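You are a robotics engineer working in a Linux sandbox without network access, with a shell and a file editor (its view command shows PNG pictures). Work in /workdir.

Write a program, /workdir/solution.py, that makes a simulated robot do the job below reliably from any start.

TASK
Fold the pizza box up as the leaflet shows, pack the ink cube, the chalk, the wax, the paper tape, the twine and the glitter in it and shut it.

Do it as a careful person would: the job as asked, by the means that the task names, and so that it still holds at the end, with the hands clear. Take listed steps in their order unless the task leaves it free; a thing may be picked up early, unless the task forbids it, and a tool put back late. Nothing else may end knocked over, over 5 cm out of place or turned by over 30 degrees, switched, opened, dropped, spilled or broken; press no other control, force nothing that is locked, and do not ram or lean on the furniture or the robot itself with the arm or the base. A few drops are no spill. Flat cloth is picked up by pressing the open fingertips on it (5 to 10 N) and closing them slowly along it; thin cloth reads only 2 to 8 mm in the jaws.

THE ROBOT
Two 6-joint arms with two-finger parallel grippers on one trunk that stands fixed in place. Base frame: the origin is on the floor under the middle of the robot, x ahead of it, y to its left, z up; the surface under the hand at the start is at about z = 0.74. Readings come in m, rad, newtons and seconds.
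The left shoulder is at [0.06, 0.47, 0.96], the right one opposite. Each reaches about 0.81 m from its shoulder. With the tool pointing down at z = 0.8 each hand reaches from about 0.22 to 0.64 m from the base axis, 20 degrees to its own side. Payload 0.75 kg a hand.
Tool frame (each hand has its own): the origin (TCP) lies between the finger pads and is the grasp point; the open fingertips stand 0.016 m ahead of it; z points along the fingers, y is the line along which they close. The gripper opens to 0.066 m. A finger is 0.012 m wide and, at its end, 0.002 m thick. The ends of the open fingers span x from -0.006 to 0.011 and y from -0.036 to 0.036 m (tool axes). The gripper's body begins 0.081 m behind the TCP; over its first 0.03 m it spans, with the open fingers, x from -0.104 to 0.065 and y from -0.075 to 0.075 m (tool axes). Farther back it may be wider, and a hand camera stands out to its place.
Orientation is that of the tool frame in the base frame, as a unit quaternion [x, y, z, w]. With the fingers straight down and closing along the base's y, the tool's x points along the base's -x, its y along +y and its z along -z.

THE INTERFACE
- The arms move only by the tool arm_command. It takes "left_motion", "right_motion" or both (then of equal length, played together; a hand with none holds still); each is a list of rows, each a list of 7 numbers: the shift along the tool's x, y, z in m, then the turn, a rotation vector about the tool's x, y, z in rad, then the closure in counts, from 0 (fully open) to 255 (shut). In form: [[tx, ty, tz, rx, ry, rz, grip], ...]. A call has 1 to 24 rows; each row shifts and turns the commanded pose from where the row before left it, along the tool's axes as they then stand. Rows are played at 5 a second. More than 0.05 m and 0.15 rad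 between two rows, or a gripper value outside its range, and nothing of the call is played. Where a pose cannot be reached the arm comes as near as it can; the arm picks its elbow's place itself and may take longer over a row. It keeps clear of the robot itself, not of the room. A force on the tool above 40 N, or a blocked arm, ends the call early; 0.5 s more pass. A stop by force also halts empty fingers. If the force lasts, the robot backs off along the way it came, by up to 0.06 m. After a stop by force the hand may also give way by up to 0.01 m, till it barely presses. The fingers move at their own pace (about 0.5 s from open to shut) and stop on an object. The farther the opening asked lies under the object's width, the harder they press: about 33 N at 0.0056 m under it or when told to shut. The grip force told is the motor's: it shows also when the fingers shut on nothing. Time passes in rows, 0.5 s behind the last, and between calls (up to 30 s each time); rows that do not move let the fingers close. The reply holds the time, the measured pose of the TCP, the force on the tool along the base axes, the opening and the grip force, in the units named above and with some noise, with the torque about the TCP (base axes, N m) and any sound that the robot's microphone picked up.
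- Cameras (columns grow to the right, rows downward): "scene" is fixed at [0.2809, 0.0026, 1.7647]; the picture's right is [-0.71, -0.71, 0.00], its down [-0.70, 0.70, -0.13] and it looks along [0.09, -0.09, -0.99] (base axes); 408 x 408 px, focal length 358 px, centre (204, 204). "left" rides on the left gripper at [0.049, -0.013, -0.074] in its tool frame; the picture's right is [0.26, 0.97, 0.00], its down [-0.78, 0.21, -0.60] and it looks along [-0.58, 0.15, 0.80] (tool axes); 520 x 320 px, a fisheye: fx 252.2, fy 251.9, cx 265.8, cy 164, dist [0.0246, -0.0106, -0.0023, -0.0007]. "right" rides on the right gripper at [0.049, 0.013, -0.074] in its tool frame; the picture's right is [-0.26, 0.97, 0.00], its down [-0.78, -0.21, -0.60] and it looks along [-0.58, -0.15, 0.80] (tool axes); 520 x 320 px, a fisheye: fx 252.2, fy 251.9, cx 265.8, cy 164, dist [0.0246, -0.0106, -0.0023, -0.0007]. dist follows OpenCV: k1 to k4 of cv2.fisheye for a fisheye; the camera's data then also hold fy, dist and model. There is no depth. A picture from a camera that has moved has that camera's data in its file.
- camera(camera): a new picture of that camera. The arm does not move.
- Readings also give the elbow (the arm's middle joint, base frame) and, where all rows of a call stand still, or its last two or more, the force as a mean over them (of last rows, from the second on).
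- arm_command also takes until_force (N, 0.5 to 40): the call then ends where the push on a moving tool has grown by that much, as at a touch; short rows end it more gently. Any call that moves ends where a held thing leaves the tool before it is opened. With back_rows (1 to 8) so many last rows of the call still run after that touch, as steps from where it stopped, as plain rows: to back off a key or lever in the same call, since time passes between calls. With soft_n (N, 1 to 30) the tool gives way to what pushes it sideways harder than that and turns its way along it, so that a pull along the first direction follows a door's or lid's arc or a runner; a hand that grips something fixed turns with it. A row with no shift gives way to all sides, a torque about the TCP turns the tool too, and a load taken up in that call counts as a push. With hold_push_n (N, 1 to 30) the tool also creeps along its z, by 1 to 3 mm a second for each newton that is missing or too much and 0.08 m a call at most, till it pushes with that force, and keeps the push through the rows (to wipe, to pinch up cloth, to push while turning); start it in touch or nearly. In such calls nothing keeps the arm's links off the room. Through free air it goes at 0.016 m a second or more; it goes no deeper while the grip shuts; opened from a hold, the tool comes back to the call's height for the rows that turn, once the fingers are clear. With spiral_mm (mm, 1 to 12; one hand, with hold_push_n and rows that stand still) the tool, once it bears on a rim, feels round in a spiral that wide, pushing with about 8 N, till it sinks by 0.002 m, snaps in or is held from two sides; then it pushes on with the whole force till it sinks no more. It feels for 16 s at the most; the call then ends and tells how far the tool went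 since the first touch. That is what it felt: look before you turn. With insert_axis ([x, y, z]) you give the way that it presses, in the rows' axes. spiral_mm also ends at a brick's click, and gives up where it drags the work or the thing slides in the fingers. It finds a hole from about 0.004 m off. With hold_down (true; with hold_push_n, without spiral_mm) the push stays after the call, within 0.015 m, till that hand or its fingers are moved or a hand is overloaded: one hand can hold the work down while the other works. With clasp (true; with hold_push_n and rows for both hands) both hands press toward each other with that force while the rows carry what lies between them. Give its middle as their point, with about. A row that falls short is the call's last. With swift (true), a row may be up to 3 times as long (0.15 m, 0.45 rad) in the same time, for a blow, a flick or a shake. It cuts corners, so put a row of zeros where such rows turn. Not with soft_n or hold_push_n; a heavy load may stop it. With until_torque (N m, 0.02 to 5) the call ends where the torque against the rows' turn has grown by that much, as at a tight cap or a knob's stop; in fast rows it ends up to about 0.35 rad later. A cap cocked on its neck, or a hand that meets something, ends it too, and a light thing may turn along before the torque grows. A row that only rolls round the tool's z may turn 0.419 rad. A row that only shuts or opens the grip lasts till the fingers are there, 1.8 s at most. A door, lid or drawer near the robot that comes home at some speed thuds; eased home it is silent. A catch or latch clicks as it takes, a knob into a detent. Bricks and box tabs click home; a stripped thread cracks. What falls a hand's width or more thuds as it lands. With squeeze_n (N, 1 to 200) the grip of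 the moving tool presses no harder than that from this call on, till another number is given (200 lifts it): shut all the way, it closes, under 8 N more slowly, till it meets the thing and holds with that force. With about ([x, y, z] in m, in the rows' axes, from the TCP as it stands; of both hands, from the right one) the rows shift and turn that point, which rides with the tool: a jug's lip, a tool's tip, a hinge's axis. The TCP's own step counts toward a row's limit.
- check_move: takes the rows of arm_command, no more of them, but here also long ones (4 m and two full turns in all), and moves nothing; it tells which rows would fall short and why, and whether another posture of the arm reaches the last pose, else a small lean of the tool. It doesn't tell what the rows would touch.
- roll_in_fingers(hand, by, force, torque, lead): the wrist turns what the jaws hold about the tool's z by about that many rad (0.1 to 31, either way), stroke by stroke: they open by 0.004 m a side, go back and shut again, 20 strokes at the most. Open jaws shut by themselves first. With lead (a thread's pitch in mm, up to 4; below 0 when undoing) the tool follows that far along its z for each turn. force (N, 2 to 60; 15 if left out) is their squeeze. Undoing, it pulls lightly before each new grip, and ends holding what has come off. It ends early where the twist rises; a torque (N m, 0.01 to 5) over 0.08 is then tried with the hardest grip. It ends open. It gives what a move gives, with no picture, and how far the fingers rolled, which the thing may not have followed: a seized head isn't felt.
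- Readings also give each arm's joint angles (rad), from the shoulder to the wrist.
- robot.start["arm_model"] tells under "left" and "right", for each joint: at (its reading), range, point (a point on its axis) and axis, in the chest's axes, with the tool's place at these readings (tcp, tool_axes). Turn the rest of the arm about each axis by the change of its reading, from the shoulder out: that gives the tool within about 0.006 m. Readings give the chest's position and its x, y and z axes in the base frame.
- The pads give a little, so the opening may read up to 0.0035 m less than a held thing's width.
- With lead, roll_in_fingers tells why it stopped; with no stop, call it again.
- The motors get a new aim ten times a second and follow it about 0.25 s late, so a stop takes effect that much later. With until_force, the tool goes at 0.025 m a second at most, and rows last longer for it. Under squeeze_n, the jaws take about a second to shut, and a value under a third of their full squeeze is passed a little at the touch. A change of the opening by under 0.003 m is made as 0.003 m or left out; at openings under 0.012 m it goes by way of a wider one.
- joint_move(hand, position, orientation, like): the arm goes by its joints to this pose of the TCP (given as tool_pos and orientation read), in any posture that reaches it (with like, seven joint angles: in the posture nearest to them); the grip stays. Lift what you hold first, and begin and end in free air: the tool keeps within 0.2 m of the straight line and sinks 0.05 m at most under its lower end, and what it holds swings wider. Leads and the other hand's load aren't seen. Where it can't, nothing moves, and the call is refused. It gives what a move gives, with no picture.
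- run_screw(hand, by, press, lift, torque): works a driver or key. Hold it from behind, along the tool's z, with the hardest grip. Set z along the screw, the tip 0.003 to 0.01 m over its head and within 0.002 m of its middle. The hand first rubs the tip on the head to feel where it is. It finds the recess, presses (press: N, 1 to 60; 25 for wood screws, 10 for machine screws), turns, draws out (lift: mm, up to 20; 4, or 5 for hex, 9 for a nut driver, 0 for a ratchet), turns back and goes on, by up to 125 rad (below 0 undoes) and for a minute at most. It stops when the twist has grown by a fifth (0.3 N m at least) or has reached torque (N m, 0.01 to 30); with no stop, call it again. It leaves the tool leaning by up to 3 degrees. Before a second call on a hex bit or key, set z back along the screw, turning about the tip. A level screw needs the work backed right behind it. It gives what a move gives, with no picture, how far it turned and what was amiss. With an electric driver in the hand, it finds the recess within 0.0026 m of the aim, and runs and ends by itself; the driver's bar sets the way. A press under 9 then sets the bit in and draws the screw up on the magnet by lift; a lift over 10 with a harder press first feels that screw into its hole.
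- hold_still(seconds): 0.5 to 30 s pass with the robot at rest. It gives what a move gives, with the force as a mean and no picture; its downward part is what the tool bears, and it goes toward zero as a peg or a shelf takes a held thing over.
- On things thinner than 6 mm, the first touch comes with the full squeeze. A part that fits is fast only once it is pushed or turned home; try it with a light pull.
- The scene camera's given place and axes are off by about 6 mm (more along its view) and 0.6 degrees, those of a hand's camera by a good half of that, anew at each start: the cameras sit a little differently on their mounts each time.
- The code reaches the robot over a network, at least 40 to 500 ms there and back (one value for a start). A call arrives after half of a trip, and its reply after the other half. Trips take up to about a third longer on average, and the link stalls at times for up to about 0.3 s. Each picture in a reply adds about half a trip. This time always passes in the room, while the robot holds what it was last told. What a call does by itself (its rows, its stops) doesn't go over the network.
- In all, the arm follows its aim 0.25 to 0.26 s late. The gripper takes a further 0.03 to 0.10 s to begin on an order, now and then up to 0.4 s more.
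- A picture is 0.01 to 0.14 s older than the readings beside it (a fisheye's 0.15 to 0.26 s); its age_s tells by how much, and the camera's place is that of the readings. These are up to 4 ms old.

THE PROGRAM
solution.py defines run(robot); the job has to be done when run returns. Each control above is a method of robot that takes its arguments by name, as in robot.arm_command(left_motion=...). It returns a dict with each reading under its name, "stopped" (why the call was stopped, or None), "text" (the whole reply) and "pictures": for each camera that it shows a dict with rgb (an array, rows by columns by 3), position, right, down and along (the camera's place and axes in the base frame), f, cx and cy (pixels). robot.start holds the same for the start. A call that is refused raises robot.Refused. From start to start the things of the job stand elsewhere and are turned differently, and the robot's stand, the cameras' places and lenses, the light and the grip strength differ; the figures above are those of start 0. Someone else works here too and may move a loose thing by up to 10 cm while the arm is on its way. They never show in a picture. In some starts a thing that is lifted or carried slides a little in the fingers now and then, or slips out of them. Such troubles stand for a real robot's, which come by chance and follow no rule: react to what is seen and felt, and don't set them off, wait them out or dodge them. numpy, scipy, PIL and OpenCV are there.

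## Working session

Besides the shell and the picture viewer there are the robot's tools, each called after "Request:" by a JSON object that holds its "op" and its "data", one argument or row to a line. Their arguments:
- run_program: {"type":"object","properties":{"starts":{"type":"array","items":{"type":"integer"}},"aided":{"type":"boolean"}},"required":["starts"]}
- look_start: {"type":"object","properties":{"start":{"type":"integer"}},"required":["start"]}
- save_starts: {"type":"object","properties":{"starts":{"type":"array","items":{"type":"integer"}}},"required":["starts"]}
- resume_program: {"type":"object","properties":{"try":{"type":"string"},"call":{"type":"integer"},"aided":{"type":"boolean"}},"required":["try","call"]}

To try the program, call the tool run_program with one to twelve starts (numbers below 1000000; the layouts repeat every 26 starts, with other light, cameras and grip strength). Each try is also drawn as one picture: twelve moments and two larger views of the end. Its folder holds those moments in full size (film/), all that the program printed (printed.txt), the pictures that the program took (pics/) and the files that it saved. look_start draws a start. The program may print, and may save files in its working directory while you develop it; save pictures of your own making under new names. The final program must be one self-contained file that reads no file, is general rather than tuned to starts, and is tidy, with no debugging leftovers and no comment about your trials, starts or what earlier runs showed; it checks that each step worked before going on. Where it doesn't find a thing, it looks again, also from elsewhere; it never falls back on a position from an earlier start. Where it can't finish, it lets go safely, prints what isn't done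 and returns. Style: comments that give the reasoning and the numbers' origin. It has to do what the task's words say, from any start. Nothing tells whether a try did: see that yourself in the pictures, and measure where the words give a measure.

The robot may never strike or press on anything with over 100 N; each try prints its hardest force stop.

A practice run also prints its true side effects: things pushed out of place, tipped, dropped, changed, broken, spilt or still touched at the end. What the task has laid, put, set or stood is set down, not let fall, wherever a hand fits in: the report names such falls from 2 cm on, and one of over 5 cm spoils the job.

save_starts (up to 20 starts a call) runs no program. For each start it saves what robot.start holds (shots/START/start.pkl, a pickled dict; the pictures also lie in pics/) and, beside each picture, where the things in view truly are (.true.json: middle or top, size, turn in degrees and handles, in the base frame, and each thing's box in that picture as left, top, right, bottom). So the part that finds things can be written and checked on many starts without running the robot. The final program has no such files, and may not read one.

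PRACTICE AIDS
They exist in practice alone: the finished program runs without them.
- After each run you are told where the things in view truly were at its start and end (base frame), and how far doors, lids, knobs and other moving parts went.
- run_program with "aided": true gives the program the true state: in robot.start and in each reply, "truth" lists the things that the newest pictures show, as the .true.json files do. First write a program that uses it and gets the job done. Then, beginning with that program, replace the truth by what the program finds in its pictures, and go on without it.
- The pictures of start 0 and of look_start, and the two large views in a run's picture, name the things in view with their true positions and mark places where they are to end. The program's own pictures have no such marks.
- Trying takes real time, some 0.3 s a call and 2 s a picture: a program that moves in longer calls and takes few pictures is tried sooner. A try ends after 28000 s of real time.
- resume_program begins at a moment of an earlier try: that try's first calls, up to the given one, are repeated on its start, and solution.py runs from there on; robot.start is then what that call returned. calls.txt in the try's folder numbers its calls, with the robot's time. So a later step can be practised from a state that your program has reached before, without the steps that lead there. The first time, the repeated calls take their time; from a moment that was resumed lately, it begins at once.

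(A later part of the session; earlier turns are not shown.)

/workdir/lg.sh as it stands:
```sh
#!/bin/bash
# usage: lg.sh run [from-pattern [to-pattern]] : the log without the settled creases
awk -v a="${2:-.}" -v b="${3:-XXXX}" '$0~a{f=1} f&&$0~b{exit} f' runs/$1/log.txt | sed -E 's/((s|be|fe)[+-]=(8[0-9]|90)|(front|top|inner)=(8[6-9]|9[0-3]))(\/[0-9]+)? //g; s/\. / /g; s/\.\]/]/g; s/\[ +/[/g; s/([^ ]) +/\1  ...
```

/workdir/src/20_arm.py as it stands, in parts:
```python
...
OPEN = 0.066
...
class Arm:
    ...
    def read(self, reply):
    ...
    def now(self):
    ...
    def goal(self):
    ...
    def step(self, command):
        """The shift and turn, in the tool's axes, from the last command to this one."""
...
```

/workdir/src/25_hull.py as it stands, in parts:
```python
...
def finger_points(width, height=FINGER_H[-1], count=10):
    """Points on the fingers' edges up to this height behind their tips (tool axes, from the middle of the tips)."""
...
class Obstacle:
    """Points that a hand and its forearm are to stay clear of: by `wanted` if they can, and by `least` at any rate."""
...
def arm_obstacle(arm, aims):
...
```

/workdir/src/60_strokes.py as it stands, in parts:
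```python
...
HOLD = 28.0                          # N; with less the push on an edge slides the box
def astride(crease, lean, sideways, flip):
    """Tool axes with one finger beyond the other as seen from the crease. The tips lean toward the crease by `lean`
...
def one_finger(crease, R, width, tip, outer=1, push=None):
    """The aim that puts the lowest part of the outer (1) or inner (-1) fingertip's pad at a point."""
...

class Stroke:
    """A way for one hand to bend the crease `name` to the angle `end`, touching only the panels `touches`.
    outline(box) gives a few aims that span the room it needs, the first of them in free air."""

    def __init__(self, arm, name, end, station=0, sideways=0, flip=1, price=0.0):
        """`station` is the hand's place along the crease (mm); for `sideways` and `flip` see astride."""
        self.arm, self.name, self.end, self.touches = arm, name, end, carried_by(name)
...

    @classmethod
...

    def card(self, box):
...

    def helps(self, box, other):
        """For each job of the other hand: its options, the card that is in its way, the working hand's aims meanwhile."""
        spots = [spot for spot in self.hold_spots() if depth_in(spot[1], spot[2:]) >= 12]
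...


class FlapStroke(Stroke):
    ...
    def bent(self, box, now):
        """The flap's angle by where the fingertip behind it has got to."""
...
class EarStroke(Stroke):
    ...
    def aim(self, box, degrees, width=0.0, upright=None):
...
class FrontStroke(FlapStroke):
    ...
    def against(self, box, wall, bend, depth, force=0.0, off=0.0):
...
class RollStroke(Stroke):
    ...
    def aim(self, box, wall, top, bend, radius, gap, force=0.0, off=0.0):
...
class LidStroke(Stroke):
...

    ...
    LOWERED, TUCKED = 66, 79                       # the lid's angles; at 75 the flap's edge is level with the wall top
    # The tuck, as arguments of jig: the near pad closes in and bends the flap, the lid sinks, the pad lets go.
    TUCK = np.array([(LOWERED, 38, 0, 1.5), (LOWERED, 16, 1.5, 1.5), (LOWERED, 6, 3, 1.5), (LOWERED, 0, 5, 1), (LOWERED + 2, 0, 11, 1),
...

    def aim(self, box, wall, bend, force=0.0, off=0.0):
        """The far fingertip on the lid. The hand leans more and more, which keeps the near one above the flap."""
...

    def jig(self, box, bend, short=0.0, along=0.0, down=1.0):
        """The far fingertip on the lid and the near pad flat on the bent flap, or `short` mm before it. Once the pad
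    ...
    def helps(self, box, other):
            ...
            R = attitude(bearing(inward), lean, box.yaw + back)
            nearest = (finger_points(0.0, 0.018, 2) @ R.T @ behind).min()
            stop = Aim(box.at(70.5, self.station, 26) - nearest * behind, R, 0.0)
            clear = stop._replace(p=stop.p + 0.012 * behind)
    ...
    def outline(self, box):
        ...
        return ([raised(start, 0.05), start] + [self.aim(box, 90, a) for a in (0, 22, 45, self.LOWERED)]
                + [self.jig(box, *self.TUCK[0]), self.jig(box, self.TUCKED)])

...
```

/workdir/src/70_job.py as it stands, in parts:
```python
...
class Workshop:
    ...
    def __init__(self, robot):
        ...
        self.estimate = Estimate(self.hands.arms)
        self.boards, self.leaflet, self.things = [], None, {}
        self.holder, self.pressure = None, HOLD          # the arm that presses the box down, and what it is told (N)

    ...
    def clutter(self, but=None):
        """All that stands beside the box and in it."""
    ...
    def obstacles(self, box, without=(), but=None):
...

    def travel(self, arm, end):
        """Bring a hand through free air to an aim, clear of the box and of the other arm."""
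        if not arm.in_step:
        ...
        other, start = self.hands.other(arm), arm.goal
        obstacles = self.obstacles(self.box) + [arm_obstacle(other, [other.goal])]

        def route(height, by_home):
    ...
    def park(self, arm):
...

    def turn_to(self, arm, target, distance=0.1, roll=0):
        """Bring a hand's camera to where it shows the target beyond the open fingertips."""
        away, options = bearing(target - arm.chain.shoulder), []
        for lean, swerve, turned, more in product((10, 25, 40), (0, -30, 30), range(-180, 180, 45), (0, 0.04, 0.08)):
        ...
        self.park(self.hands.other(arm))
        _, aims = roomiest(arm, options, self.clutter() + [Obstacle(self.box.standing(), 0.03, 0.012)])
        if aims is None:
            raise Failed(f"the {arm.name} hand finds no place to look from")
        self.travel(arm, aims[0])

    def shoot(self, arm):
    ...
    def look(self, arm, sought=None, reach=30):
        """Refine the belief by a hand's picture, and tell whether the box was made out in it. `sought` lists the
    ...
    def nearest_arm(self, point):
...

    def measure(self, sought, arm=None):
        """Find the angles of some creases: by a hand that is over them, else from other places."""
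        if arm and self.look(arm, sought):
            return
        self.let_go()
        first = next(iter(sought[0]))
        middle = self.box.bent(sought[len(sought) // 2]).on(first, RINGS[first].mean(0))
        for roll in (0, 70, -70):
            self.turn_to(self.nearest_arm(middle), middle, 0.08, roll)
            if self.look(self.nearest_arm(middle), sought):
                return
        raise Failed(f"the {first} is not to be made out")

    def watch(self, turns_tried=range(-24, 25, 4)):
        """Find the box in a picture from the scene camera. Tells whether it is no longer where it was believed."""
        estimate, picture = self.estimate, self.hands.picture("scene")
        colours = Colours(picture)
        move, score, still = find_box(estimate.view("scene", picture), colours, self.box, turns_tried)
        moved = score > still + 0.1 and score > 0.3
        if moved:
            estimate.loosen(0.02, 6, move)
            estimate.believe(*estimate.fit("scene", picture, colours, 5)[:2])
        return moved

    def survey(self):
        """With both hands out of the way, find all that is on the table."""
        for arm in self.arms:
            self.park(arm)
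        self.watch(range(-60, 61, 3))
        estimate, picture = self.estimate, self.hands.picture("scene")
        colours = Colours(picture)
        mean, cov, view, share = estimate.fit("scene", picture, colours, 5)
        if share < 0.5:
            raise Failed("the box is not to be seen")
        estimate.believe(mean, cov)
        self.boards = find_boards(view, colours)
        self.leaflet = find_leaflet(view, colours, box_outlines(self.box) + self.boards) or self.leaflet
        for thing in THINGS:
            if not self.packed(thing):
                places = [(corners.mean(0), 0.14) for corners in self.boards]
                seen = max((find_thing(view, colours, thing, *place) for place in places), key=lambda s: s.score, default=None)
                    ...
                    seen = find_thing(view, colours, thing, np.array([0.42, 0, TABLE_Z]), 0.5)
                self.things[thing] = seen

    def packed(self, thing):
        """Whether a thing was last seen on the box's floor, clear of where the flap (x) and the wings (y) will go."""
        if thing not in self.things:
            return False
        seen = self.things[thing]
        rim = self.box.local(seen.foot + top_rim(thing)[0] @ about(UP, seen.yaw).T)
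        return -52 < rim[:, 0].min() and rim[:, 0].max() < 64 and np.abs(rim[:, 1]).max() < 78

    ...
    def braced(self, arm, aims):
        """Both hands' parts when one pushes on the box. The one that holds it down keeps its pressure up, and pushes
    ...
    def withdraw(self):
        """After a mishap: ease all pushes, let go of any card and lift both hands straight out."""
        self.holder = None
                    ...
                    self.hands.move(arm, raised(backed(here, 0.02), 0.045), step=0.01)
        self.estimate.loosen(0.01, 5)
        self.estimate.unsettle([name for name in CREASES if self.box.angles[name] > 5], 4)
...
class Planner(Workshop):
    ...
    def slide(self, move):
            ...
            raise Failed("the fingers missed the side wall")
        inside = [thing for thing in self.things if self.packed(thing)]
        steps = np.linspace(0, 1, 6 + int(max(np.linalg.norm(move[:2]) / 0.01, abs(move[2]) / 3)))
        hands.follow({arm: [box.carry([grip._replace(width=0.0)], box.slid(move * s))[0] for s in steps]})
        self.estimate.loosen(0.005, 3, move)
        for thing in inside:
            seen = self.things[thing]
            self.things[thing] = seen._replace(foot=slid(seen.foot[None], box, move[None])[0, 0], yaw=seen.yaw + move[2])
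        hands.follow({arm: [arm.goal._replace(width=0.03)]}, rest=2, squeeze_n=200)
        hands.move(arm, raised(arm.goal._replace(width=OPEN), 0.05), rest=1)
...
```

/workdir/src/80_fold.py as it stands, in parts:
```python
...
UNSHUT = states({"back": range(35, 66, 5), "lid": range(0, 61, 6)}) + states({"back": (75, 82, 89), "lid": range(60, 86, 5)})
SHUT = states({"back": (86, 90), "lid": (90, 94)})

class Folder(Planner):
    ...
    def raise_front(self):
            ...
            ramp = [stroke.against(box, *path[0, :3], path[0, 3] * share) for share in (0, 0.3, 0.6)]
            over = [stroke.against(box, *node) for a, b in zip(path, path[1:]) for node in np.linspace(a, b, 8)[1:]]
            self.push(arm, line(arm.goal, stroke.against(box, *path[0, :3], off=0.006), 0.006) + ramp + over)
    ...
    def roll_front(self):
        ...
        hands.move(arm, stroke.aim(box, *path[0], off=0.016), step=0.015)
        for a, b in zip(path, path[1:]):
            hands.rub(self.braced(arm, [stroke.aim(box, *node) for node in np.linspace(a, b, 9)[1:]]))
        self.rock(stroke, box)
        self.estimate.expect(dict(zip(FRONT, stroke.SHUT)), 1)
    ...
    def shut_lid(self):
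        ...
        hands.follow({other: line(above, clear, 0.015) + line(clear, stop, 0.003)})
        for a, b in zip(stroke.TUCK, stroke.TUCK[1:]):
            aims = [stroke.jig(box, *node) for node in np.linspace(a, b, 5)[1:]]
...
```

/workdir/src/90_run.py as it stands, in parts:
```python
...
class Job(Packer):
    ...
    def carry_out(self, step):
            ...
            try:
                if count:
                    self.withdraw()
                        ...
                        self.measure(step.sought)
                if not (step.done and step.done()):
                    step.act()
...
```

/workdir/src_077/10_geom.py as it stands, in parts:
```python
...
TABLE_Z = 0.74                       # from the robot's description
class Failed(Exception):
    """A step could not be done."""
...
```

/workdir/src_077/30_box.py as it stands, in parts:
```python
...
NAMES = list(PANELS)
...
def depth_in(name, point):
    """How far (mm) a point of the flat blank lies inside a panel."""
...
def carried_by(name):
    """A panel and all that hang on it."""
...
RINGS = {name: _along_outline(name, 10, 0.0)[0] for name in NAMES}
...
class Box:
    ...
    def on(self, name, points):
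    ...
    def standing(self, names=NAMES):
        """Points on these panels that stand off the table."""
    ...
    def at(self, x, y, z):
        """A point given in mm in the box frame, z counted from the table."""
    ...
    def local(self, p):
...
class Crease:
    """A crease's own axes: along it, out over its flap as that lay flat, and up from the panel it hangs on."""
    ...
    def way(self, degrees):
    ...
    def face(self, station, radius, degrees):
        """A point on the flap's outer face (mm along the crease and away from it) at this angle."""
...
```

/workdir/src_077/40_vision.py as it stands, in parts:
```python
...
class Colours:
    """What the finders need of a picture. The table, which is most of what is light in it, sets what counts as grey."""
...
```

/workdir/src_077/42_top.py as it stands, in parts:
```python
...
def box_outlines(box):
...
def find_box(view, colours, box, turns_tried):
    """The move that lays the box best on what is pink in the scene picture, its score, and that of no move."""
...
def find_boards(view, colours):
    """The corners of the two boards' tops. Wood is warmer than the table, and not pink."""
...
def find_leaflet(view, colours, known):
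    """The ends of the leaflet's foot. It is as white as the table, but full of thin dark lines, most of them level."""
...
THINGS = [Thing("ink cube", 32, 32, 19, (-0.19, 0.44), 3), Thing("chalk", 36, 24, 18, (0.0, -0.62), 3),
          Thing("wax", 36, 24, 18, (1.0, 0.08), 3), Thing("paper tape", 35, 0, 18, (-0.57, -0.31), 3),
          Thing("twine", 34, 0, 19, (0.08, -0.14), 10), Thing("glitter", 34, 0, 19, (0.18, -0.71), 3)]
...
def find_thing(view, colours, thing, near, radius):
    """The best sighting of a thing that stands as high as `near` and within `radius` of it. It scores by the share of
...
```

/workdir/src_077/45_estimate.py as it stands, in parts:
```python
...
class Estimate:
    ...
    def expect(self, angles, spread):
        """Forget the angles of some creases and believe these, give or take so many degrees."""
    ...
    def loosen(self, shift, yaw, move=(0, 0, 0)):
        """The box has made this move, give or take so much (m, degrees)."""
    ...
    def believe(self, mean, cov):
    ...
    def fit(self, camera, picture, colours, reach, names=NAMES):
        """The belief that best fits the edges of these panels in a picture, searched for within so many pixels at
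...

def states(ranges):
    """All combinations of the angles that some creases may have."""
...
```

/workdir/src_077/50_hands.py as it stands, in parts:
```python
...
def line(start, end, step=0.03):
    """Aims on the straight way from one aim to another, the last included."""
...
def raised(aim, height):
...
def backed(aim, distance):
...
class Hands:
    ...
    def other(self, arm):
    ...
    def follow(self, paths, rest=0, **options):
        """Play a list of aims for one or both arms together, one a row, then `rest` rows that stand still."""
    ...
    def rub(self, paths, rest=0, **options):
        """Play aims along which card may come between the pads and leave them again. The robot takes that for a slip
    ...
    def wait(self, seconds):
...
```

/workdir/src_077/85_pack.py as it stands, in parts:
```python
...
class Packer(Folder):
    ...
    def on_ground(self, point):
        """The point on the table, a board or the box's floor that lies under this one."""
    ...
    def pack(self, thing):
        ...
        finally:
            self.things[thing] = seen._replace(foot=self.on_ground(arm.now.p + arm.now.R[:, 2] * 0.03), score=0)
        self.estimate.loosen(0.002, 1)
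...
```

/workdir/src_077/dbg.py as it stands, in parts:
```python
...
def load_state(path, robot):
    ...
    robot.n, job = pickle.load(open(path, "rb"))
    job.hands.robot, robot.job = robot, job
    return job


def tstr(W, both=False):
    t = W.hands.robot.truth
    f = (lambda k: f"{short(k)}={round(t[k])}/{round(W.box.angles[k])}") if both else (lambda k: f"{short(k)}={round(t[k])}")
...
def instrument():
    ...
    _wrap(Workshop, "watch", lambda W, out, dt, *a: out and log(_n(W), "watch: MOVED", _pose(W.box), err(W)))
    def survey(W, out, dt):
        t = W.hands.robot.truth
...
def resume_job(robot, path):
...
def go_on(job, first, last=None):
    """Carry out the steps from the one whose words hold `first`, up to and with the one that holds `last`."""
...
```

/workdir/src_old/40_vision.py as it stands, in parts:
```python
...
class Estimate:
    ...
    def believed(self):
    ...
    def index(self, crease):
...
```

View /workdir/runs/083_start6/film.png

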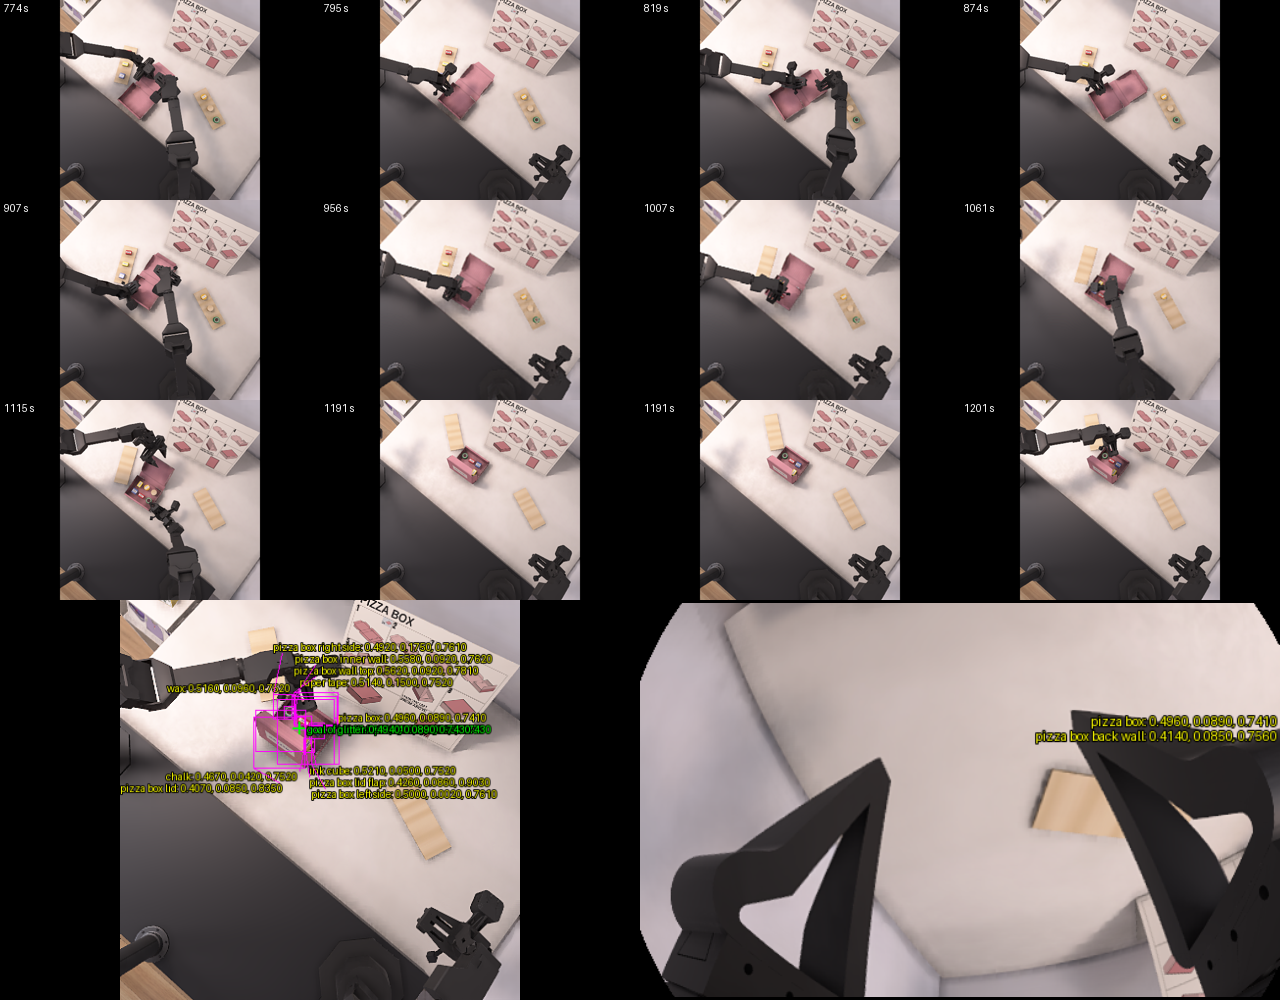

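```bash
cd /workdir; cat > ed.py <<'EOF'
def sub(path, old, new, count=1):
    path = "/workdir/src/" + path
    s = open(path).read()
    assert s.count(old) >= 1, (path, old[:70])
    open(path, "w").write(s.replace(old, new, count))
def between(path, a, b, new):
    path = "/workdir/src/" + path
    s = open(path).read()
    i = s.index(a); j = s.index(b, i) if b else len(s)
    open(path, "w").write(s[:i] + new + s[j:])
EOF
python3 - <<'EOF'
from ed import *
between("60_strokes.py", "    # The tuck, as arguments of jig", "    def aim(self, box, wall, bend, force", '''    # The tuck, as arguments of jig: the near pad closes in and bends the flap, and the lid sinks.
    TUCK = np.array([(LOWERED, 38, 0, 1.5), (LOWERED, 16, 1.5, 1.5), (LOWERED, 6, 3, 1.5), (LOWERED, 0, 5, 1),
                     (LOWERED + 2, 0, 11, 1), (74, 0, 11, 1.5), (TUCKED, 0, 11, 2.5), (TUCKED, 0, 3, 3)])
    # The rest, as arguments of on_lid. The hand rolls on the far fingertip: were that to slide, it would drag the box.
    CLOSE = np.array([(TUCKED, -7, 61, 3), (81, 0, 64, 4), (85, 6, 66, 5), (90, 10, 66, 7), (92, 10, 66, 11)])

''')
sub("60_strokes.py", '''    def helps(self, box, other):
        inward, behind''', '''    def on_lid(self, box, bend, lean, radius, force):
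        """The far fingertip on the lid, so many mm from its crease."""
        crease = Crease(box, "back")
        tip = Crease(box.bent({"back": 90}), "lid").face(self.station, radius, bend)
        return one_finger(crease, astride(crease, lean, self.sideways, self.flip), OPEN, tip, push=force * crease.way(180 + bend))

    def helps(self, box, other):
        inward, behind''')
sub("60_strokes.py", '''            nearest = (finger_points(0.0, 0.018, 2) @ R.T @ behind).min()
''', '''            fingers = finger_points(0.0, 0.04, 11) @ R.T
            nearest = (fingers[fingers[:, 2] < 0.019] @ behind).min()
''')
sub("60_strokes.py", "self.jig(box, self.TUCKED)])", "self.jig(box, self.TUCKED), self.on_lid(box, *self.CLOSE[-1])])")
between("80_fold.py", "        for a, b in zip(stroke.TUCK, stroke.TUCK[1:]):", None, '''        for aims in stages(partial(stroke.jig, box), stroke.TUCK, 4):
            hands.rub({arm: aims, other: [stop._replace(push=-max(0, aim.push @ ahead) * ahead) for aim in aims]})
        # A flap that has missed the way in stands on the front wall and keeps the lid from following.
        if arm.now.p[2] - arm.goal.p[2] < 0.005:
            for aims in stages(partial(stroke.on_lid, box), stroke.CLOSE, 4):
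                hands.rub({arm: aims})
            hands.wait(2)
        hands.move(other, clear, raised(clear, 0.08))
        self.park(other)
        # A lid that has not stayed follows the finger up, so the hand rises till it is over the open lid's edge.
        hands.follow({arm: line(arm.goal, raised(arm.goal, 0.02), 0.004) + line(raised(arm.goal, 0.02), raised(arm.goal, 0.14))}, rest=2)
        self.estimate.loosen(0.005, 3)
        self.measure(SHUT + UNSHUT, arm)
''')
sub("80_fold.py", '''SHUT = states({"back": (86, 90), "lid": (90, 94)})''', '''SHUT = states({"back": (86, 90), "lid": (90, 94)})''')
sub("60_strokes.py", '''class Stroke:
''', '''def stages(aim, nodes, count):
    """For each leg between rows of arguments to `aim`, so many aims along it."""
    return [[aim(*node) for node in np.linspace(a, b, count + 1)[1:]] for a, b in zip(nodes, nodes[1:])]


class Stroke:
''')
sub("80_fold.py", '''        for a, b in zip(path, path[1:]):
            hands.rub(self.braced(arm, [stroke.aim(box, *node) for node in np.linspace(a, b, 9)[1:]]))
''', '''        for aims in stages(partial(stroke.aim, box), path, 8):
            hands.rub(self.braced(arm, aims))
''')
sub("80_fold.py", "over = [stroke.against(box, *node) for a, b in zip(path, path[1:]) for node in np.linspace(a, b, 8)[1:]]", "over = sum(stages(partial(stroke.against, box), path, 7), [])")

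# looking again after a doubt: first from the scene camera, with both hands high and away
between("70_job.py", "    def measure(self, sought", "    def packed(self, thing)", '''    def measure(self, sought, arm=None):
        """Find the angles of some creases: by a hand that is over them, else from other places."""
        if arm and self.look(arm, sought):
            return
        self.withdraw()
        self.survey(sought)
        first = next(iter(sought[0]))
        for roll in (0, 70, -70):
            middle = self.box.on(first, RINGS[first].mean(0))
            self.turn_to(self.nearest_arm(middle), middle, 0.08, roll, some(sought, 12))
            if self.look(self.nearest_arm(middle), sought):
                return
        raise Failed(f"the {first} is not to be made out")

    def watch(self, turns_tried=range(-24, 25, 4), sought=()):
        """Find the box in a picture from the scene camera, as it is believed or in one of some states. Tells whether it
        is no longer where it was believed."""
        estimate, picture = self.estimate, self.hands.picture("scene")
        colours = Colours(picture)
        view = estimate.view("scene", picture)
        found = [(*find_box(view, colours, self.box.bent(state), turns_tried), state) for state in ({}, *sought)]
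        move, score, still, state = max(found, key=lambda find: find[1] - 0.03 * bool(find[3]))
        estimate.expect(state, 6)
        moved = score > still + 0.1 and score > 0.3
        if moved:
            estimate.loosen(0.02, 6, move)
            estimate.believe(*estimate.fit("scene", picture, colours, 5)[:2])
        return moved

    def survey(self, sought=()):
        """With both hands out of the way, find all that is on the table."""
        for arm in self.arms:
            self.park(arm)
        self.watch(range(-60, 61, 3), some(sought, 5))
        estimate, picture = self.estimate, self.hands.picture("scene")
        colours = Colours(picture)
        mean, cov, view, share = estimate.fit("scene", picture, colours, 5)
        if share < 0.4:
            raise Failed("the box is not to be seen")
        estimate.believe(mean, cov)
        self.boards = find_boards(view, colours)
        self.leaflet = find_leaflet(view, colours, box_outlines(self.box) + self.boards) or self.leaflet
        for thing in THINGS:
            if thing not in self.stowed:
                places = [(corners.mean(0), 0.14) for corners in self.boards]
                seen = max((find_thing(view, colours, thing, *place) for place in places), key=lambda s: s.score, default=None)
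                if seen is None or seen.score < 0.3:
                    seen = find_thing(view, colours, thing, np.array([0.42, 0, TABLE_Z]), 0.5)
                self.loose[thing] = seen

    @property
    def things(self):
        """Where each thing is believed to be. Those in the box move with it."""
        box = self.box
        return {**self.loose, **{thing: seen._replace(foot=box.at(*seen.foot), yaw=seen.yaw + box.yaw) for thing, seen in self.stowed.items()}}

    def note(self, thing, seen):
        box = self.box
        self.stowed.pop(thing, None)
        self.loose[thing] = seen
        if depth_in("floor", box.local(seen.foot)) > 0:
            self.stowed[thing] = seen._replace(foot=box.local(seen.foot), yaw=seen.yaw - box.yaw)

''')
sub("70_job.py", '''        if thing not in self.things:
            return False
        seen = self.things[thing]
''', '''        seen = self.things[thing]
''')
sub("70_job.py", "return -52 < rim[:, 0].min()", "return seen.score > 0 and -52 < rim[:, 0].min()")
sub("70_job.py", "        self.boards, self.leaflet, self.things = [], None, {}\n", "        self.boards, self.leaflet = [], None\n        self.loose, self.stowed = {}, {}                 # sightings of things: on the table, and in the box's own frame\n")
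sub("70_job.py", '''    def turn_to(self, arm, target, distance=0.1, roll=0):
        """Bring a hand's camera to where it shows the target beyond the open fingertips."""
''', '''    def turn_to(self, arm, target, distance=0.1, roll=0, doubts=()):
        """Bring a hand's camera to where it shows the target beyond the open fingertips. The box may be in any of the
        states `doubts`."""
        card = Obstacle(np.vstack([self.box.bent(state).standing(carried_by(next(iter(state))) if state else NAMES) for state in ({}, *doubts)]), 0.03, 0.012)
''')
sub("70_job.py", "self.clutter() + [Obstacle(self.box.standing(), 0.03, 0.012)])", "self.clutter() + [card])")
sub("70_job.py", '''finds no place to look from")
        self.travel(arm, aims[0])
''', '''finds no place to look from")
        self.travel(arm, aims[0], [card] if doubts else [])
''')
sub("70_job.py", '''    def travel(self, arm, end):
        """Bring a hand through free air to an aim, clear of the box and of the other arm."""''', '''    def travel(self, arm, end, more=()):
        """Bring a hand through free air to an aim, clear of the box, the other arm and any more obstacles."""''')
sub("70_job.py", "[arm_obstacle(other, [other.goal])]\n", "[arm_obstacle(other, [other.goal]), *more]\n")
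sub("70_job.py", '''        inside = [thing for thing in self.things if self.packed(thing)]
''', '')
between("70_job.py", "        for thing in inside:", "        hands.follow({arm: [arm.goal._replace(width=0.03)]}, rest=2", "")
between("70_job.py", '''        """After a mishap''', "        self.estimate.loosen(0.01, 5)", '''        """After a mishap: ease all pushes, let go of any card and lift both hands straight out, over all that may stand."""
        self.holder, top = None, TABLE_Z + (0.19 if self.box.angles["back"] > 20 else 0.1)
        for arm in self.arms:
            with suppress(Failed, self.hands.robot.Refused):
                here = arm.now._replace(width=min(OPEN, arm.opening + 0.012) if arm.opening > 0.001 else 0.0)
                if here.p[2] < top:
                    out = raised(backed(here, 0.02), 0.04)
                    self.hands.follow({arm: [here]}, rest=3, squeeze_n=200)
                    self.hands.move(arm, out, step=0.01)
                    self.hands.move(arm, raised(out, max(0, top - out.p[2])))
''')
sub("45_estimate.py", '''def states(ranges):''', '''def some(choices, count):
    """No more than so many of the choices, evenly picked."""
    return [choices[i] for i in np.unique(np.linspace(0, len(choices) - 1, count).astype(int))] if choices else []


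def states(ranges):''')
sub("85_pack.py", "            self.things[thing] = seen\n", "            self.note(thing, seen)\n")
sub("85_pack.py", "self.things[thing] = seen._replace(foot=self.on_ground(arm.now.p + arm.now.R[:, 2] * 0.03), score=0)", "self.note(thing, seen._replace(foot=self.on_ground(arm.now.p), score=0))")
between("90_run.py", "                if count:", "                if not (step.done", '''                if count and step.sought:
                    self.measure(step.sought)
                elif count:
                    self.withdraw()
                    self.survey()
''')
sub("dbg.py", "def survey(W, out, dt):", "def survey(W, out, dt, *a):")
sub("dbg.py", '''    job.hands.robot, robot.job = robot, job
''', '''    job.hands.robot, robot.job = robot, job
    job.__dict__.setdefault("pressure", HOLD)
    if "things" in job.__dict__:
        old, job.loose, job.stowed = job.__dict__.pop("things"), {}, {}
        for k, v in old.items(): job.note(k, v)
''')
EOF
cat > ex/r5.py <<'EOF'


def run(robot):
    job = resume_job(robot, "/workdir/runs/083_start6/at0488.pkl")
    job.TRIES = 2
    go_on(job, "shut the lid")
EOF
./mk.sh ex/r5.py; head -3 runs/083_start6/calls.txt; grep -c . runs/083_start6/calls.txt; tail -1 runs/083_start6/calls.txt | cut -c1-200; grep -n "^ *488\b" runs/083_start6/calls.txt | cut -c1-200
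```

```text
1 2.2 s joint_move
2 3.9 s joint_move
3 4.0 s camera
537
537 1201.0 s camera
488:488 1096.1 s camera
```

```bash
cd /workdir; cat fake.py | head -90; cat lay.py | head -40
```

```text
from lay import *
class Rob:
    class Refused(Exception): pass
    def __init__(s,start): s.start=start; s.n=0; s.rows=0
    def arm_command(s,**k):
        s.n+=1; m=[v for n,v in k.items() if n.endswith('_motion')]
        assert len({len(x) for x in m})==1 and 1<=len(m[0])<=24
        for x in m:
            x=np.array(x); assert (np.linalg.norm(x[:,:3],axis=1)<0.05).all() and (np.linalg.norm(x[:,3:6],axis=1)<0.15).all()
        s.rows+=len(m[0]); return {"stopped":None,"text":""}
    def joint_move(s,**k): s.n+=1; return {}
    def hold_still(s,**k): s.n+=1; return {}
AFTER={"side":84,"front ear":86,"back ear":86,"wing":95,"flap":63,"back":43}
class Fake(Job):
    def __init__(s,robot):
        super().__init__(Rob(robot.start)); H=s.hands; s.size=0.003
        def take(r):
            for a in s.arms: a.q=a.wanted.copy(); a.opening=max(a.width,s.size)
            H.heard="click"
            return r
        H.take=take
    def look(s,arm,sought=None,reach=0):
        s.hands.robot.n+=1
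        if sought:
            k=list(sought[0])
            if sought is RAISED: s.estimate.expect(dict(front=49,top=23,inner=3),1)
            elif k==FRONT: s.estimate.expect(dict.fromkeys(k,90),1)
            elif k==["back","lid"]: s.estimate.expect(dict.fromkeys(k,90),1)
            else: s.estimate.expect({k[0]:AFTER[k[0].strip("+-")]},1)
        return True
    def watch(s,*a): s.hands.robot.n+=1; return False
    def survey(s):
        for a in s.arms: s.park(a)
    def glance(s,arm): return None,None
    def sight(s,v,c,thing,near,r):
        if r==0.05: s.things[thing]=Sighting(1,near,s.box.yaw)
        return True
    def slide(s,move):
        super().slide(move); b=s.box; s.log+=" [%.0f %.0f %.0f]"%(b.origin[0]*1000,b.origin[1]*1000,b.yaw)
    def arrange(s,st):
        p=super().arrange(st); s.log+=" %s%s%.1f"%(short(p.stroke.name),p.stroke.arm.name[0].upper(),p.total); return p
    def pick(s,thing,e):
        s.size=e.grasp.width-0.009; super().pick(thing,e); s.size=0.003
        s.log+=" %s%s%s/%d"%(thing.name[:2],e.arm.name[0].upper(),SLOTS.index(e.slot),np.degrees(np.arccos(-e.grasp.R[2,2]))+.5)
    TRIES=1
if __name__=="__main__":
  for i in map(int,sys.argv[1:]):
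    W=shop(i,Fake); W.log="%2d [%.0f %.0f %.0f]"%(i,*W.box.origin[:2]*1000,W.box.yaw); t0=time.time()
    left=W.do()
    print(W.log,"| left",len(left),"calls",W.hands.robot.n,"rows",W.hands.robot.rows,"%.0fs"%(time.time()-t0),flush=True)
import json,glob,pickle,time,sys,numpy as np
exec(''.join(open(f).read() for f in sorted(glob.glob('/workdir/src/[0-9]*.py'))+['/workdir/src/dbg.py']))
def layout(i):
    T={}
    for f in glob.glob(f'/workdir/shots/{i}/**/*.true.json',recursive=True):
        j=json.load(open(f)); j=j if isinstance(j,list) else j.get('things',j)
        for t in j: T[t['name']]=t
    b=T['pizza box']
    box=Box(np.array([*b['centre'][:2],0.7415]),about(UP,wrap(b['yaw']+90)),{n:0 for n in CREASES})
    return box,T,pickle.load(open(f'/workdir/shots/{i}/start.pkl','rb'))
class Dummy:
    def __init__(s,start): s.start=start
def shop(i,cls):
    box,T,s=layout(i)
    W=cls(Dummy(s)); E=W.estimate
    E.mean[E.POSE]=[*box.origin[:2],np.radians(box.yaw)]
    for trio in (THINGS[:3],THINGS[3:]):
        c=np.array([T[t.name]['centre'] for t in trio]); d=max((a-b for a in c for b in c),key=np.linalg.norm)
        tb=[t for k,t in T.items() if k.endswith('board') and np.linalg.norm(np.array(t['centre'])-c.mean(0))<0.05]
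        mid,yaw=(np.array(tb[0]['centre']),tb[0]['yaw']+90) if tb else (c.mean(0),bearing(d))
        W.boards.append(np.array([*mid[:2],0.748])+rectangle(0.24,0.085)@about(UP,yaw).T)
        for t in trio: W.things[t]=Sighting(1,np.array([*T[t.name]['centre'][:2],0.748]),T[t.name]['yaw'])
    pic=s['pictures']['scene']; C=Colours(pic); v=View(pic)
    move,_,_=find_box(v,C,box,[-2,0,2]); v=v.moved(np.array([-move[0],-move[1],0,0,0,0]))
    W.leaflet=find_leaflet(v,C,box_outlines(box)+W.boards)
    return W
def why(arm, aims, obstacles):
    postures, room = arm.solve(aims)
    own = np.array([hand_points(aim) for aim in aims]); x, z = own[..., 0], own[..., 2]
    return "room %.0f plate %.0f table %.0f"%(room*1000, 1000*np.maximum(x - PLATE_X, z - PLATE_Z).min(), 1000*(z[:, -len(BODY_POINTS):].min() - TABLE_Z)), [round(1000*min(hand_gap(a,p) for a in aims)) for p in [PLATE_EDGE]+[o.points for o in obstacles]]
```

```bash
cd /workdir; sed -i 's/W.things\[t\]=Sighting/W.loose[t]=Sighting/' lay.py; sed -i 's/s.things\[thing\]=Sighting(1,near,s.box.yaw)/s.note(thing,Sighting(1,near,s.box.yaw))/; s/def survey(s):/def survey(s,*a):/' fake.py; export OMP_NUM_THREADS=1 OPENBLAS_NUM_THREADS=1; (nohup nice python3 fake.py $(seq 0 25) > fake1.txt 2>&1 &) ; sleep 75; cat fake1.txt
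```

```text
 0 [360 -14 -4] s-R0.6 s+L1.5 fe-R0.9 be-R0.8 fe+L0.8 be+L1.2 [390 31 -28] frontL1.4 frontL1.3 [285 -29 4] w-R0.5 [285 -29 -4] w+L0.9 flapR0.9 [330 -14 -4] backL1.0 backR0.8 inL2/0 chL5/15 waL1/0 paR0/0 twR4/0 glR3/0 backR0.8 | left 0 calls 500 rows 3603 57s
```

Request:
{"op": "resume_program", "data": {
  "try": "083_start6",
  "call": 488,
  "aided": true
}}

```text
start 6: the program ran to its end; ended at 1249 s after 75 calls; force stops 0; side effects: none; picture: runs/084_start6/film.png
truly, at the start (base frame, m): pizza box middle [0.305, -0.106, 0.741], turned -68.0 degrees; ink cube middle [0.332, 0.176, 0.757], turned -70.0 degrees; pizza box inside top [0.307, -0.105, 0.743], turned -68.0 degrees; chalk middle [0.399, 0.207, 0.757], turned -65.0 degrees; wax middle [0.467, 0.239, 0.757], turned -60.0 degrees; paper tape middle [0.475, -0.417, 0.757], turned -29.0 degrees; twine middle [0.506, -0.349, 0.757], turned -24.0 degrees; glitter middle [0.536, -0.28, 0.757], turned -19.0 degrees; pizza box left back ear middle [0.346, 0.025, 0.741], turned to 0.0 degrees (shut 90.0, open 0.0); pizza box left lid wing middle [0.43, 0.05, 0.741], turned to 0.0 degrees (shut 90.0, open 0.0); pizza box left side middle [0.265, -0.008, 0.741], turned to 0.0 degrees (shut 90.0, open 0.0); pizza box back wall middle [0.387, -0.072, 0.741], turned to -0.0 degrees (shut 90.0, open 0.0); pizza box lid middle [0.464, -0.041, 0.741], turned to 0.0 degrees (shut 90.0, open 0.0); pizza box right side middle [0.345, -0.204, 0.741], turned to 0.0 degrees (shut 90.0, open 0.0); first narrow board middle [0.399, 0.207, 0.744], turned -65.0 degrees; pizza box right back ear middle [0.427, -0.17, 0.741], turned to 0.0 degrees (shut 90.0, open 0.0)
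truly, at the end (base frame, m): pizza box middle [0.333, 0.009, 0.741], turned -86.0 degrees; ink cube middle [0.309, 0.057, 0.752], turned -86.0 degrees; pizza box inside top [0.334, 0.009, 0.743], turned -86.0 degrees; wax middle [0.312, 0.01, 0.752], turned -85.0 degrees; paper tape middle [0.316, -0.043, 0.752], turned -25.0 degrees; twine middle [0.375, -0.037, 0.752], turned -22.0 degrees; glitter middle [0.373, 0.014, 0.752], turned -16.0 degrees; pizza box lid middle [0.341, 0.01, 0.79], turned to 85.6 degrees (shut 90.0, open 0.0); pizza box lid flap middle [0.276, 0.005, 0.784], turned to 89.5 degrees (shut 90.0, open 0.0); pizza box wall top middle [0.267, 0.004, 0.781], turned to 81.8 degrees (shut 90.0, open 0.0); pizza box right lid wing middle [0.342, -0.072, 0.776], turned to 91.1 degrees (shut 90.0, open 0.0); pizza box inner wall middle [0.27, 0.005, 0.762], turned to 97.1 degrees (shut 90.0, open 0.0); pizza box front wall middle [0.263, 0.004, 0.761], turned to 89.3 degrees (shut 90.0, open 0.0); pizza box left lid wing middle [0.33, 0.091, 0.776], turned to 90.6 degrees (shut 90.0, open 0.0); pizza box right side middle [0.339, -0.076, 0.761], turned to 91.8 degrees (shut 90.0, open 0.0); pizza box left front ear middle [0.262, 0.067, 0.761], turned to 89.5 degrees (shut 90.0, open 0.0)
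truly, parts that move: pizza box left back ear turns from 90 (shut) to 0 (open) degrees: 0 at the start, 0 to 90 on the way, 85.5 at the end; pizza box left lid wing turns from 90 (shut) to 0 (open) degrees: 0 at the start, 0 to 93.9 on the way, 90.6 at the end; pizza box left side turns from 90 (shut) to 0 (open) degrees: 0 at the start, 0 to 88.7 on the way, 88.7 at the end; pizza box back wall turns from 90 (shut) to 0 (open) degrees: -0 at the start, -0.2 to 90.6 on the way, 86.1 at the end; pizza box lid turns from 90 (shut) to 0 (open) degrees: 0 at the start, -0.1 to 91.3 on the way, 85.6 at the end; pizza box right side turns from 90 (shut) to 0 (open) degrees: 0 at the start, 0 to 92 on the way, 91.8 at the end; pizza box right back ear turns from 90 (shut) to 0 (open) degrees: 0 at the start, 0 to 90 on the way, 89.3 at the end; pizza box right lid wing turns from 90 (shut) to 0 (open) degrees: 95 at the start, 89.9 to 95 on the way, 91.1 at the end
shut the lid: not as it should be yet
```

```bash
cd /workdir; ./lg.sh $(ls runs | tail -1) "shut_lid" | sed 's/top=82[/0-9]* inner=97[/0-9]* //' | cut -c1-175 | head -40; cat fake1.txt | cut -c1-330
```

```text
 [504] shut_lid l [-55 -6 89] lag [-1 -1 1] F [6 -10 -4] o 66 | lid=66 flap=67 w+=94 s-=92 w-=91 [4.6 -2.1 -0.6]
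 [506] travel r [104 0 63] lag [3 0 -3] F [1 1 3] o 0 | back=91 lid=65 flap=67 [4.6 -2.1 -0.6]
 [507] shut_lid r [93 1 24] lag [4 1 -2] F [13 10 -9] o 0 | back=91 lid=65 flap=67 [4.6 -2.1 -0.6]
 [508] shut_lid l [-32 -4 81] lag [2 0 2] F [-6 8 4] o 66 r [92 1 24] lag [3 1 -2] F [13 9 -8] o 0 | back=91 lid=64 flap=67 [4.6 -2.1 -0.6]
 [509] shut_lid l [-27 -5 77] lag [-2 -1 1] F [-9 6 4] o 66 r [91 1 25] lag [3 1 -1] F [13 10 -7] o 0 | back=90 lid=67 flap=78 [4.6 -2.1 -0.6]
 [510] shut_lid l [-20 -6 74] lag [-1 -1 1] F [-10 7 5] o 66 r [90 1 26] lag [2 1 0] F [7 3 -5] o 0 | back=90 lid=67 flap=101 [4.6 -2.1 -0.6]
 [511] shut_lid l [-17 -2 71] lag [4 2 1] F [-2 -7 -0] o 66 r [90 1 27] lag [2 1 1] F [17 6 -5] o 0 | back=89 lid=70 flap=109 [2.6 -4.1 1.4]
 [512] shut_lid l [-18 -2 60] lag [5 2 -0] F [-4 -7 -2] o 66 r [90 1 28] lag [2 1 2] F [14 4 -3] o 0 | back=87 lid=78 flap=109 [2.6 -4.1 1.4]
 [513] shut_lid l [-19 -2 51] lag [5 2 -1] F [-8 -1 7] o 66 r [90 2 29] lag [1 2 3] F [11 2 -2] o 0 | back=87 lid=84 flap=109 [2.6 -4.1 1.4]
 [514] shut_lid l [-19 -2 50] lag [5 3 -2] F [-3 3 5] o 66 r [90 1 29] lag [1 1 3] F [6 1 -3] o 0 | back=87 lid=84 flap=108 [2.6 -4.1 1.4]
 [515] shut_lid l [-18 -4 60] lag [9 0 5] F [-6 11 12] o 66 | back=86 lid=79 flap=108 [2.6 -2.1 1.4]
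 [516] shut_lid l [-15 -6 67] lag [15 -1 13] F [-8 16 20] o 66 | back=84 lid=76 flap=108 [2.6 -0.1 1.4]
 [517] shut_lid l [-12 -8 71] lag [18 -3 21] F [-12 17 28] o 66 | back=84 lid=76 flap=108 [2.6 1.9 1.4]
 [518] shut_lid l [-9 -9 71] lag [20 -5 23] F [-9 15 31] o 66 | back=85 lid=79 flap=108 [1.6 2.9 1.4]
 [520] shut_lid r [103 0 104] lag [3 0 -2] F [-0 0 -7] o 0 | lid=85 flap=107 w+=92 [0.6 3.9 2.4]
 [522] shut_lid l [-25 -3 191] lag [4 2 3] F [0 -1 -6] o 66 | lid=51 flap=68 w+=92 w-=91 [10.6 1.9 1.4]
[523] look l ['back', 'lid'] True 0.79 err [5.5 -1.7 -0.3] lid=51/83 flap=68/68 w+=92/95 w-=91/93 0.6s
PRINT shut the lid: not as it should be yet
[523] WITHDRAW 
[527] survey [329 5 3] 0.84 [3.5 -0.4 0 ] boards 2 leaflet [[723.0, -339.0], [636.0, 155.0]] ink c:0.85/5 chalk:0.86/4 wax:0.77/6 paper:0.92/6 twine:0.91/3 glitt:0.81/3 3.9s
[529] look l ['back', 'lid'] True 0.90 err [3.4 -1.2 -0.1] top=82/90 back=52/51 lid=51/52 flap=68/68 w+=92/98 1.0s
[529] plan back right 0.68 st=0 sw=30 flip=1 up= end=90 [329 4 3] [array([-30., 66., 40]), array([88., 0., 26])] 0.7s
 [530] travel l [-29 66 61] lag [1 1 1] F [2 -1 5] o 0 | lid=51 flap=68 w+=92 [3.4 -1.2 -0.1]
[531] look l True 0.99 err [4.1 -1.5 -0.2] lid=51/52 w+=92/98 0.2s
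 [532] lower_lid l [-31 66 39] lag [-0 0 -1] F [-5 8 12] o 0 | back=52 w+=92 [4.1 -1.5 -0.2]
 [533] lower_lid l [-31 66 38] lag [-0 0 -0] F [-0 1 15] o 0 | back=52 w+=92 [4.1 -1.5 -0.2]
[537] look r True 0.99 err [4.3 -0.4 -0.2] lid=51/52 flap=68/68 w-=91/90 0.3s
 [540] lower_lid r [-36 7 123] lag [-2 3 -4] F [4 4 -6] o 66 | lid=64 flap=68 w-=91 [4.3 -0.4 -0.2]
 [541] lower_lid l [-47 133 77] lag [1 -0 -1] F [4 -5 -7] o 0 | lid=64 flap=68 w-=91 [5.3 -0.4 -0.2]
 [542] lower_lid r [-55 6 94] lag [-0 2 -5] F [2 2 4] o 66 | lid=76 flap=68 w-=91 [5.3 -0.4 -0.2]
[543] look r True 0.96 err [10.6 -0.4 -0.3] lid=76/69 flap=68/68 w+=91/98 0.2s
 [544] shut_lid r [-55 6 84] lag [-1 2 -4] F [8 10 -4] o 66 | lid=75 flap=68 w+=91 [9.6 -0.4 -0.3]
 [546] travel l [101 1 67] lag [1 1 1] F [-1 1 3] o 0 | back=84 lid=74 flap=68 w-=91 [9.6 -0.4 -0.3]
 [547] shut_lid l [90 -0 27] lag [1 -0 1] F [10 -8 -7] o 0 | back=84 lid=74 flap=68 [9.6 -0.4 -0.3]
 [548] shut_lid r [-31 5 76] lag [3 1 -3] F [-8 -9 2] o 66 l [88 -1 26] lag [-0 -1 0] F [11 -7 -8] o 0 | back=84 lid=75 flap=68 w-=91 [8.6 -0.4 -0.3]
 [549] shut_lid r [-27 6 71] lag [-2 2 -4] F [-10 -10 4] o 66 l [88 -1 28] lag [-1 -1 2] F [4 -3 -5] o 0 | back=84 lid=77 flap=76 w-=91 [7.6 -1.4 -1.3]
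 [550] shut_lid r [-21 6 70] lag [-1 2 -3] F [-13 -10 5] o 66 l [87 -1 29] lag [-1 -1 3] F [14 -7 -6] o 0 | back=84 lid=77 flap=99 w-=91 [7.6 -1.4 -1.3]
 [551] shut_lid r [-18 4 66] lag [2 -1 -4] F [-2 9 -1] o 66 l [87 -0 30] lag [-1 -0 4] F [10 0 -3] o 0 | back=85 lid=79 flap=103 w-=91 [4.6 -0.4 -2.3]
 [552] shut_lid r [-20 3 56] lag [3 -2 -4] F [-2 10 -2] o 66 l [87 0 30] lag [-1 0 4] F [9 1 -2] o 0 | back=86 lid=84 flap=103 w-=91 [3.6 -0.4 -3.3]
 [553] shut_lid r [-20 2 47] lag [4 -2 -5] F [-2 9 -3] o 66 l [87 -0 31] lag [-1 -0 5] F [13 -0 -2] o 0 | back=86 lid=88 flap=103 w-=91 [2.6 0.6 -3.3]
 0 [360 -14 -4] s-R0.6 s+L1.5 fe-R0.9 be-R0.8 fe+L0.8 be+L1.2 [390 31 -28] frontL1.4 frontL1.3 [285 -29 4] w-R0.5 [285 -29 -4] w+L0.9 flapR0.9 [330 -14 -4] backL1.0 backR0.8 inL2/0 chL5/15 waL1/0 paR0/0 twR4/0 glR3/0 backR0.8 | left 0 calls 500 rows 3603 57s
pack the glitter: no hand can bring it into the box
 1 [375 51 18] s+L0.9 [375 66 2] s-R1.3 fe+L0.8 be+L0.7 fe-R0.9 [360 21 2] be-R1.2 [435 96 2] frontR1.1 frontR1.3 [315 36 2] w+L0.7 w-R1.0 [285 51 2] flapL1.1 [345 36 2] backL1.3 backL0.8 inL2/0 chL5/15 waL1/0 paR3/15 twR0/0 | left 2 calls 474 rows 3372 65s
raise the front wall: the hands have no room for it
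 2 [355 36 -7] s-R0.7 [355 66 1] s+L1.5 fe-R0.8 [355 6 1] be-R1.0 fe+L0.8 be+L0.9 | left 14 calls 175 rows 1313 18s
 3 [345 -82 -6] s-R0.6 s+L1.5 fe-R0.8 be-R0.9 fe+L0.8 [360 -7 -6] be+L1.2 [390 38 -46] frontL0.8 frontL0.7 [300 -22 -6] w-R0.6 w+L0.9 flapR1.1 [330 -37 2] backR1.0 backR0.7 inL2/0 chL5/15 waL1/15 paR0/0 twR3/0 glR4/0 backR0.7 | left 0 calls 499 rows 3550 45s
pack the glitter: no hand can bring it into the box
 4 [375 39 -10] s-R0.8 [405 69 -2] s+L1.5 fe-R1.3 [390 24 -18] be-R0.7 fe+L0.8 be+L1.4 frontL1.2 frontL1.0 [285 9 -2] w-R0.6 w+L1.3 [300 24 14] flapL0.7 [330 39 -2] backL1.2 backL0.7 inL2/0 chL5/15 waL1/0 paR0/0 twR3/0 | left 2 calls 457 rows 3223 49s
 5 [363 -42 31] s-R1.0 [378 -57 -1] s+L1.3 fe-R0.8 be-R0.7 fe+L0.9 [378 33 -1] be+L0.7 [378 48 -25] frontL1.1 [378 -12 15] frontR1.0 [303 -27 -1] w-R0.6 w+L0.9 [303 -42 -17] flapR0.8 [333 -27 -1] backR1.2 backR0.8 inL2/0 chL5/15 waL1/0 paR0/0 twR3/0 glR4/0 backR0.8 | left 0 calls 522 rows 3746 71s
roll the front wall over and lock it: the right hand cannot reach [ 0.3 -0.1  0.8]
 6 [305 -106 22] s-R1.0 [365 -76 -2] s+L1.3 fe-R0.8 be-R0.9 fe+L0.9 [380 -61 38] be+L0.9 frontR1.3 [380 -61 14] frontR1.2 | left 13 calls 237 rows 1762 34s
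 7 [312 -66 37] s-R1.2 [372 -81 -3] s+L1.4 fe-R1.0 be-R0.7 fe+L0.9 [372 -21 5] be+L0.9 [387 -36 37] frontR1.2 frontR0.8 [297 -36 5] w-R0.5 [297 -21 -3] w+L0.9 [297 -66 -11] flapR0.8 [327 -21 -3] backL1.1 backR0.8 inL2/0 chL5/15 waL1/0 paR0/0 twR3/0 glR4/0 backR0.8 | left 0 calls 524 rows 3665 60s
pack the glitter: no hand can bring it into the box
 8 [327 49 -9] s-R0.7 [402 34 -1] s+L1.4 fe-R1.0 [372 -41 23] be-R0.9 [372 34 -1] fe+L0.8 be+L1.0 [372 -26 23] frontR0.9 [387 -11 15] frontR1.0 [282 49 -1] w-R0.6 w+L1.2 flapL1.3 [342 34 -1] backL1.1 backL0.8 inL2/0 chL5/15 waL1/0 paR0/0 twR3/0 | left 2 calls 482 rows 3363 58s
 9 [313 31 -30] s+L1.1 [403 31 2] s-R1.3 fe+L0.9 be+L0.7 fe-R0.9 [373 -59 2] be-R0.9 [388 1 -14] frontL1.0 frontL1.0 [283 31 2] w+L0.5 w-R1.5 flapL1.1 [328 16 2] backR1.1 backL0.8 inL2/0 chL5/15 waL1/0 paR0/0 twR3/0 glR4/0 backL0.8 | left 0 calls 509 rows 3630 41s
10 [350 10 23] s+L0.9 [365 10 -1] s-R1.3 fe+L0.8 be+L1.0 fe-R0.8 be-R0.8 [380 100 -17] frontL1.0 [365 85 -1] frontR1.4 [290 40 -1] w+L0.5 w-R0.9 [290 40 7] flapL0.9 backL1.6 [305 10 -17] backR0.8 inL2/0 chL5/15 waL1/0 paR0/0 twR3/0 glR4/0 backR0.8 | left 0 calls 520 rows 3562 56s
```

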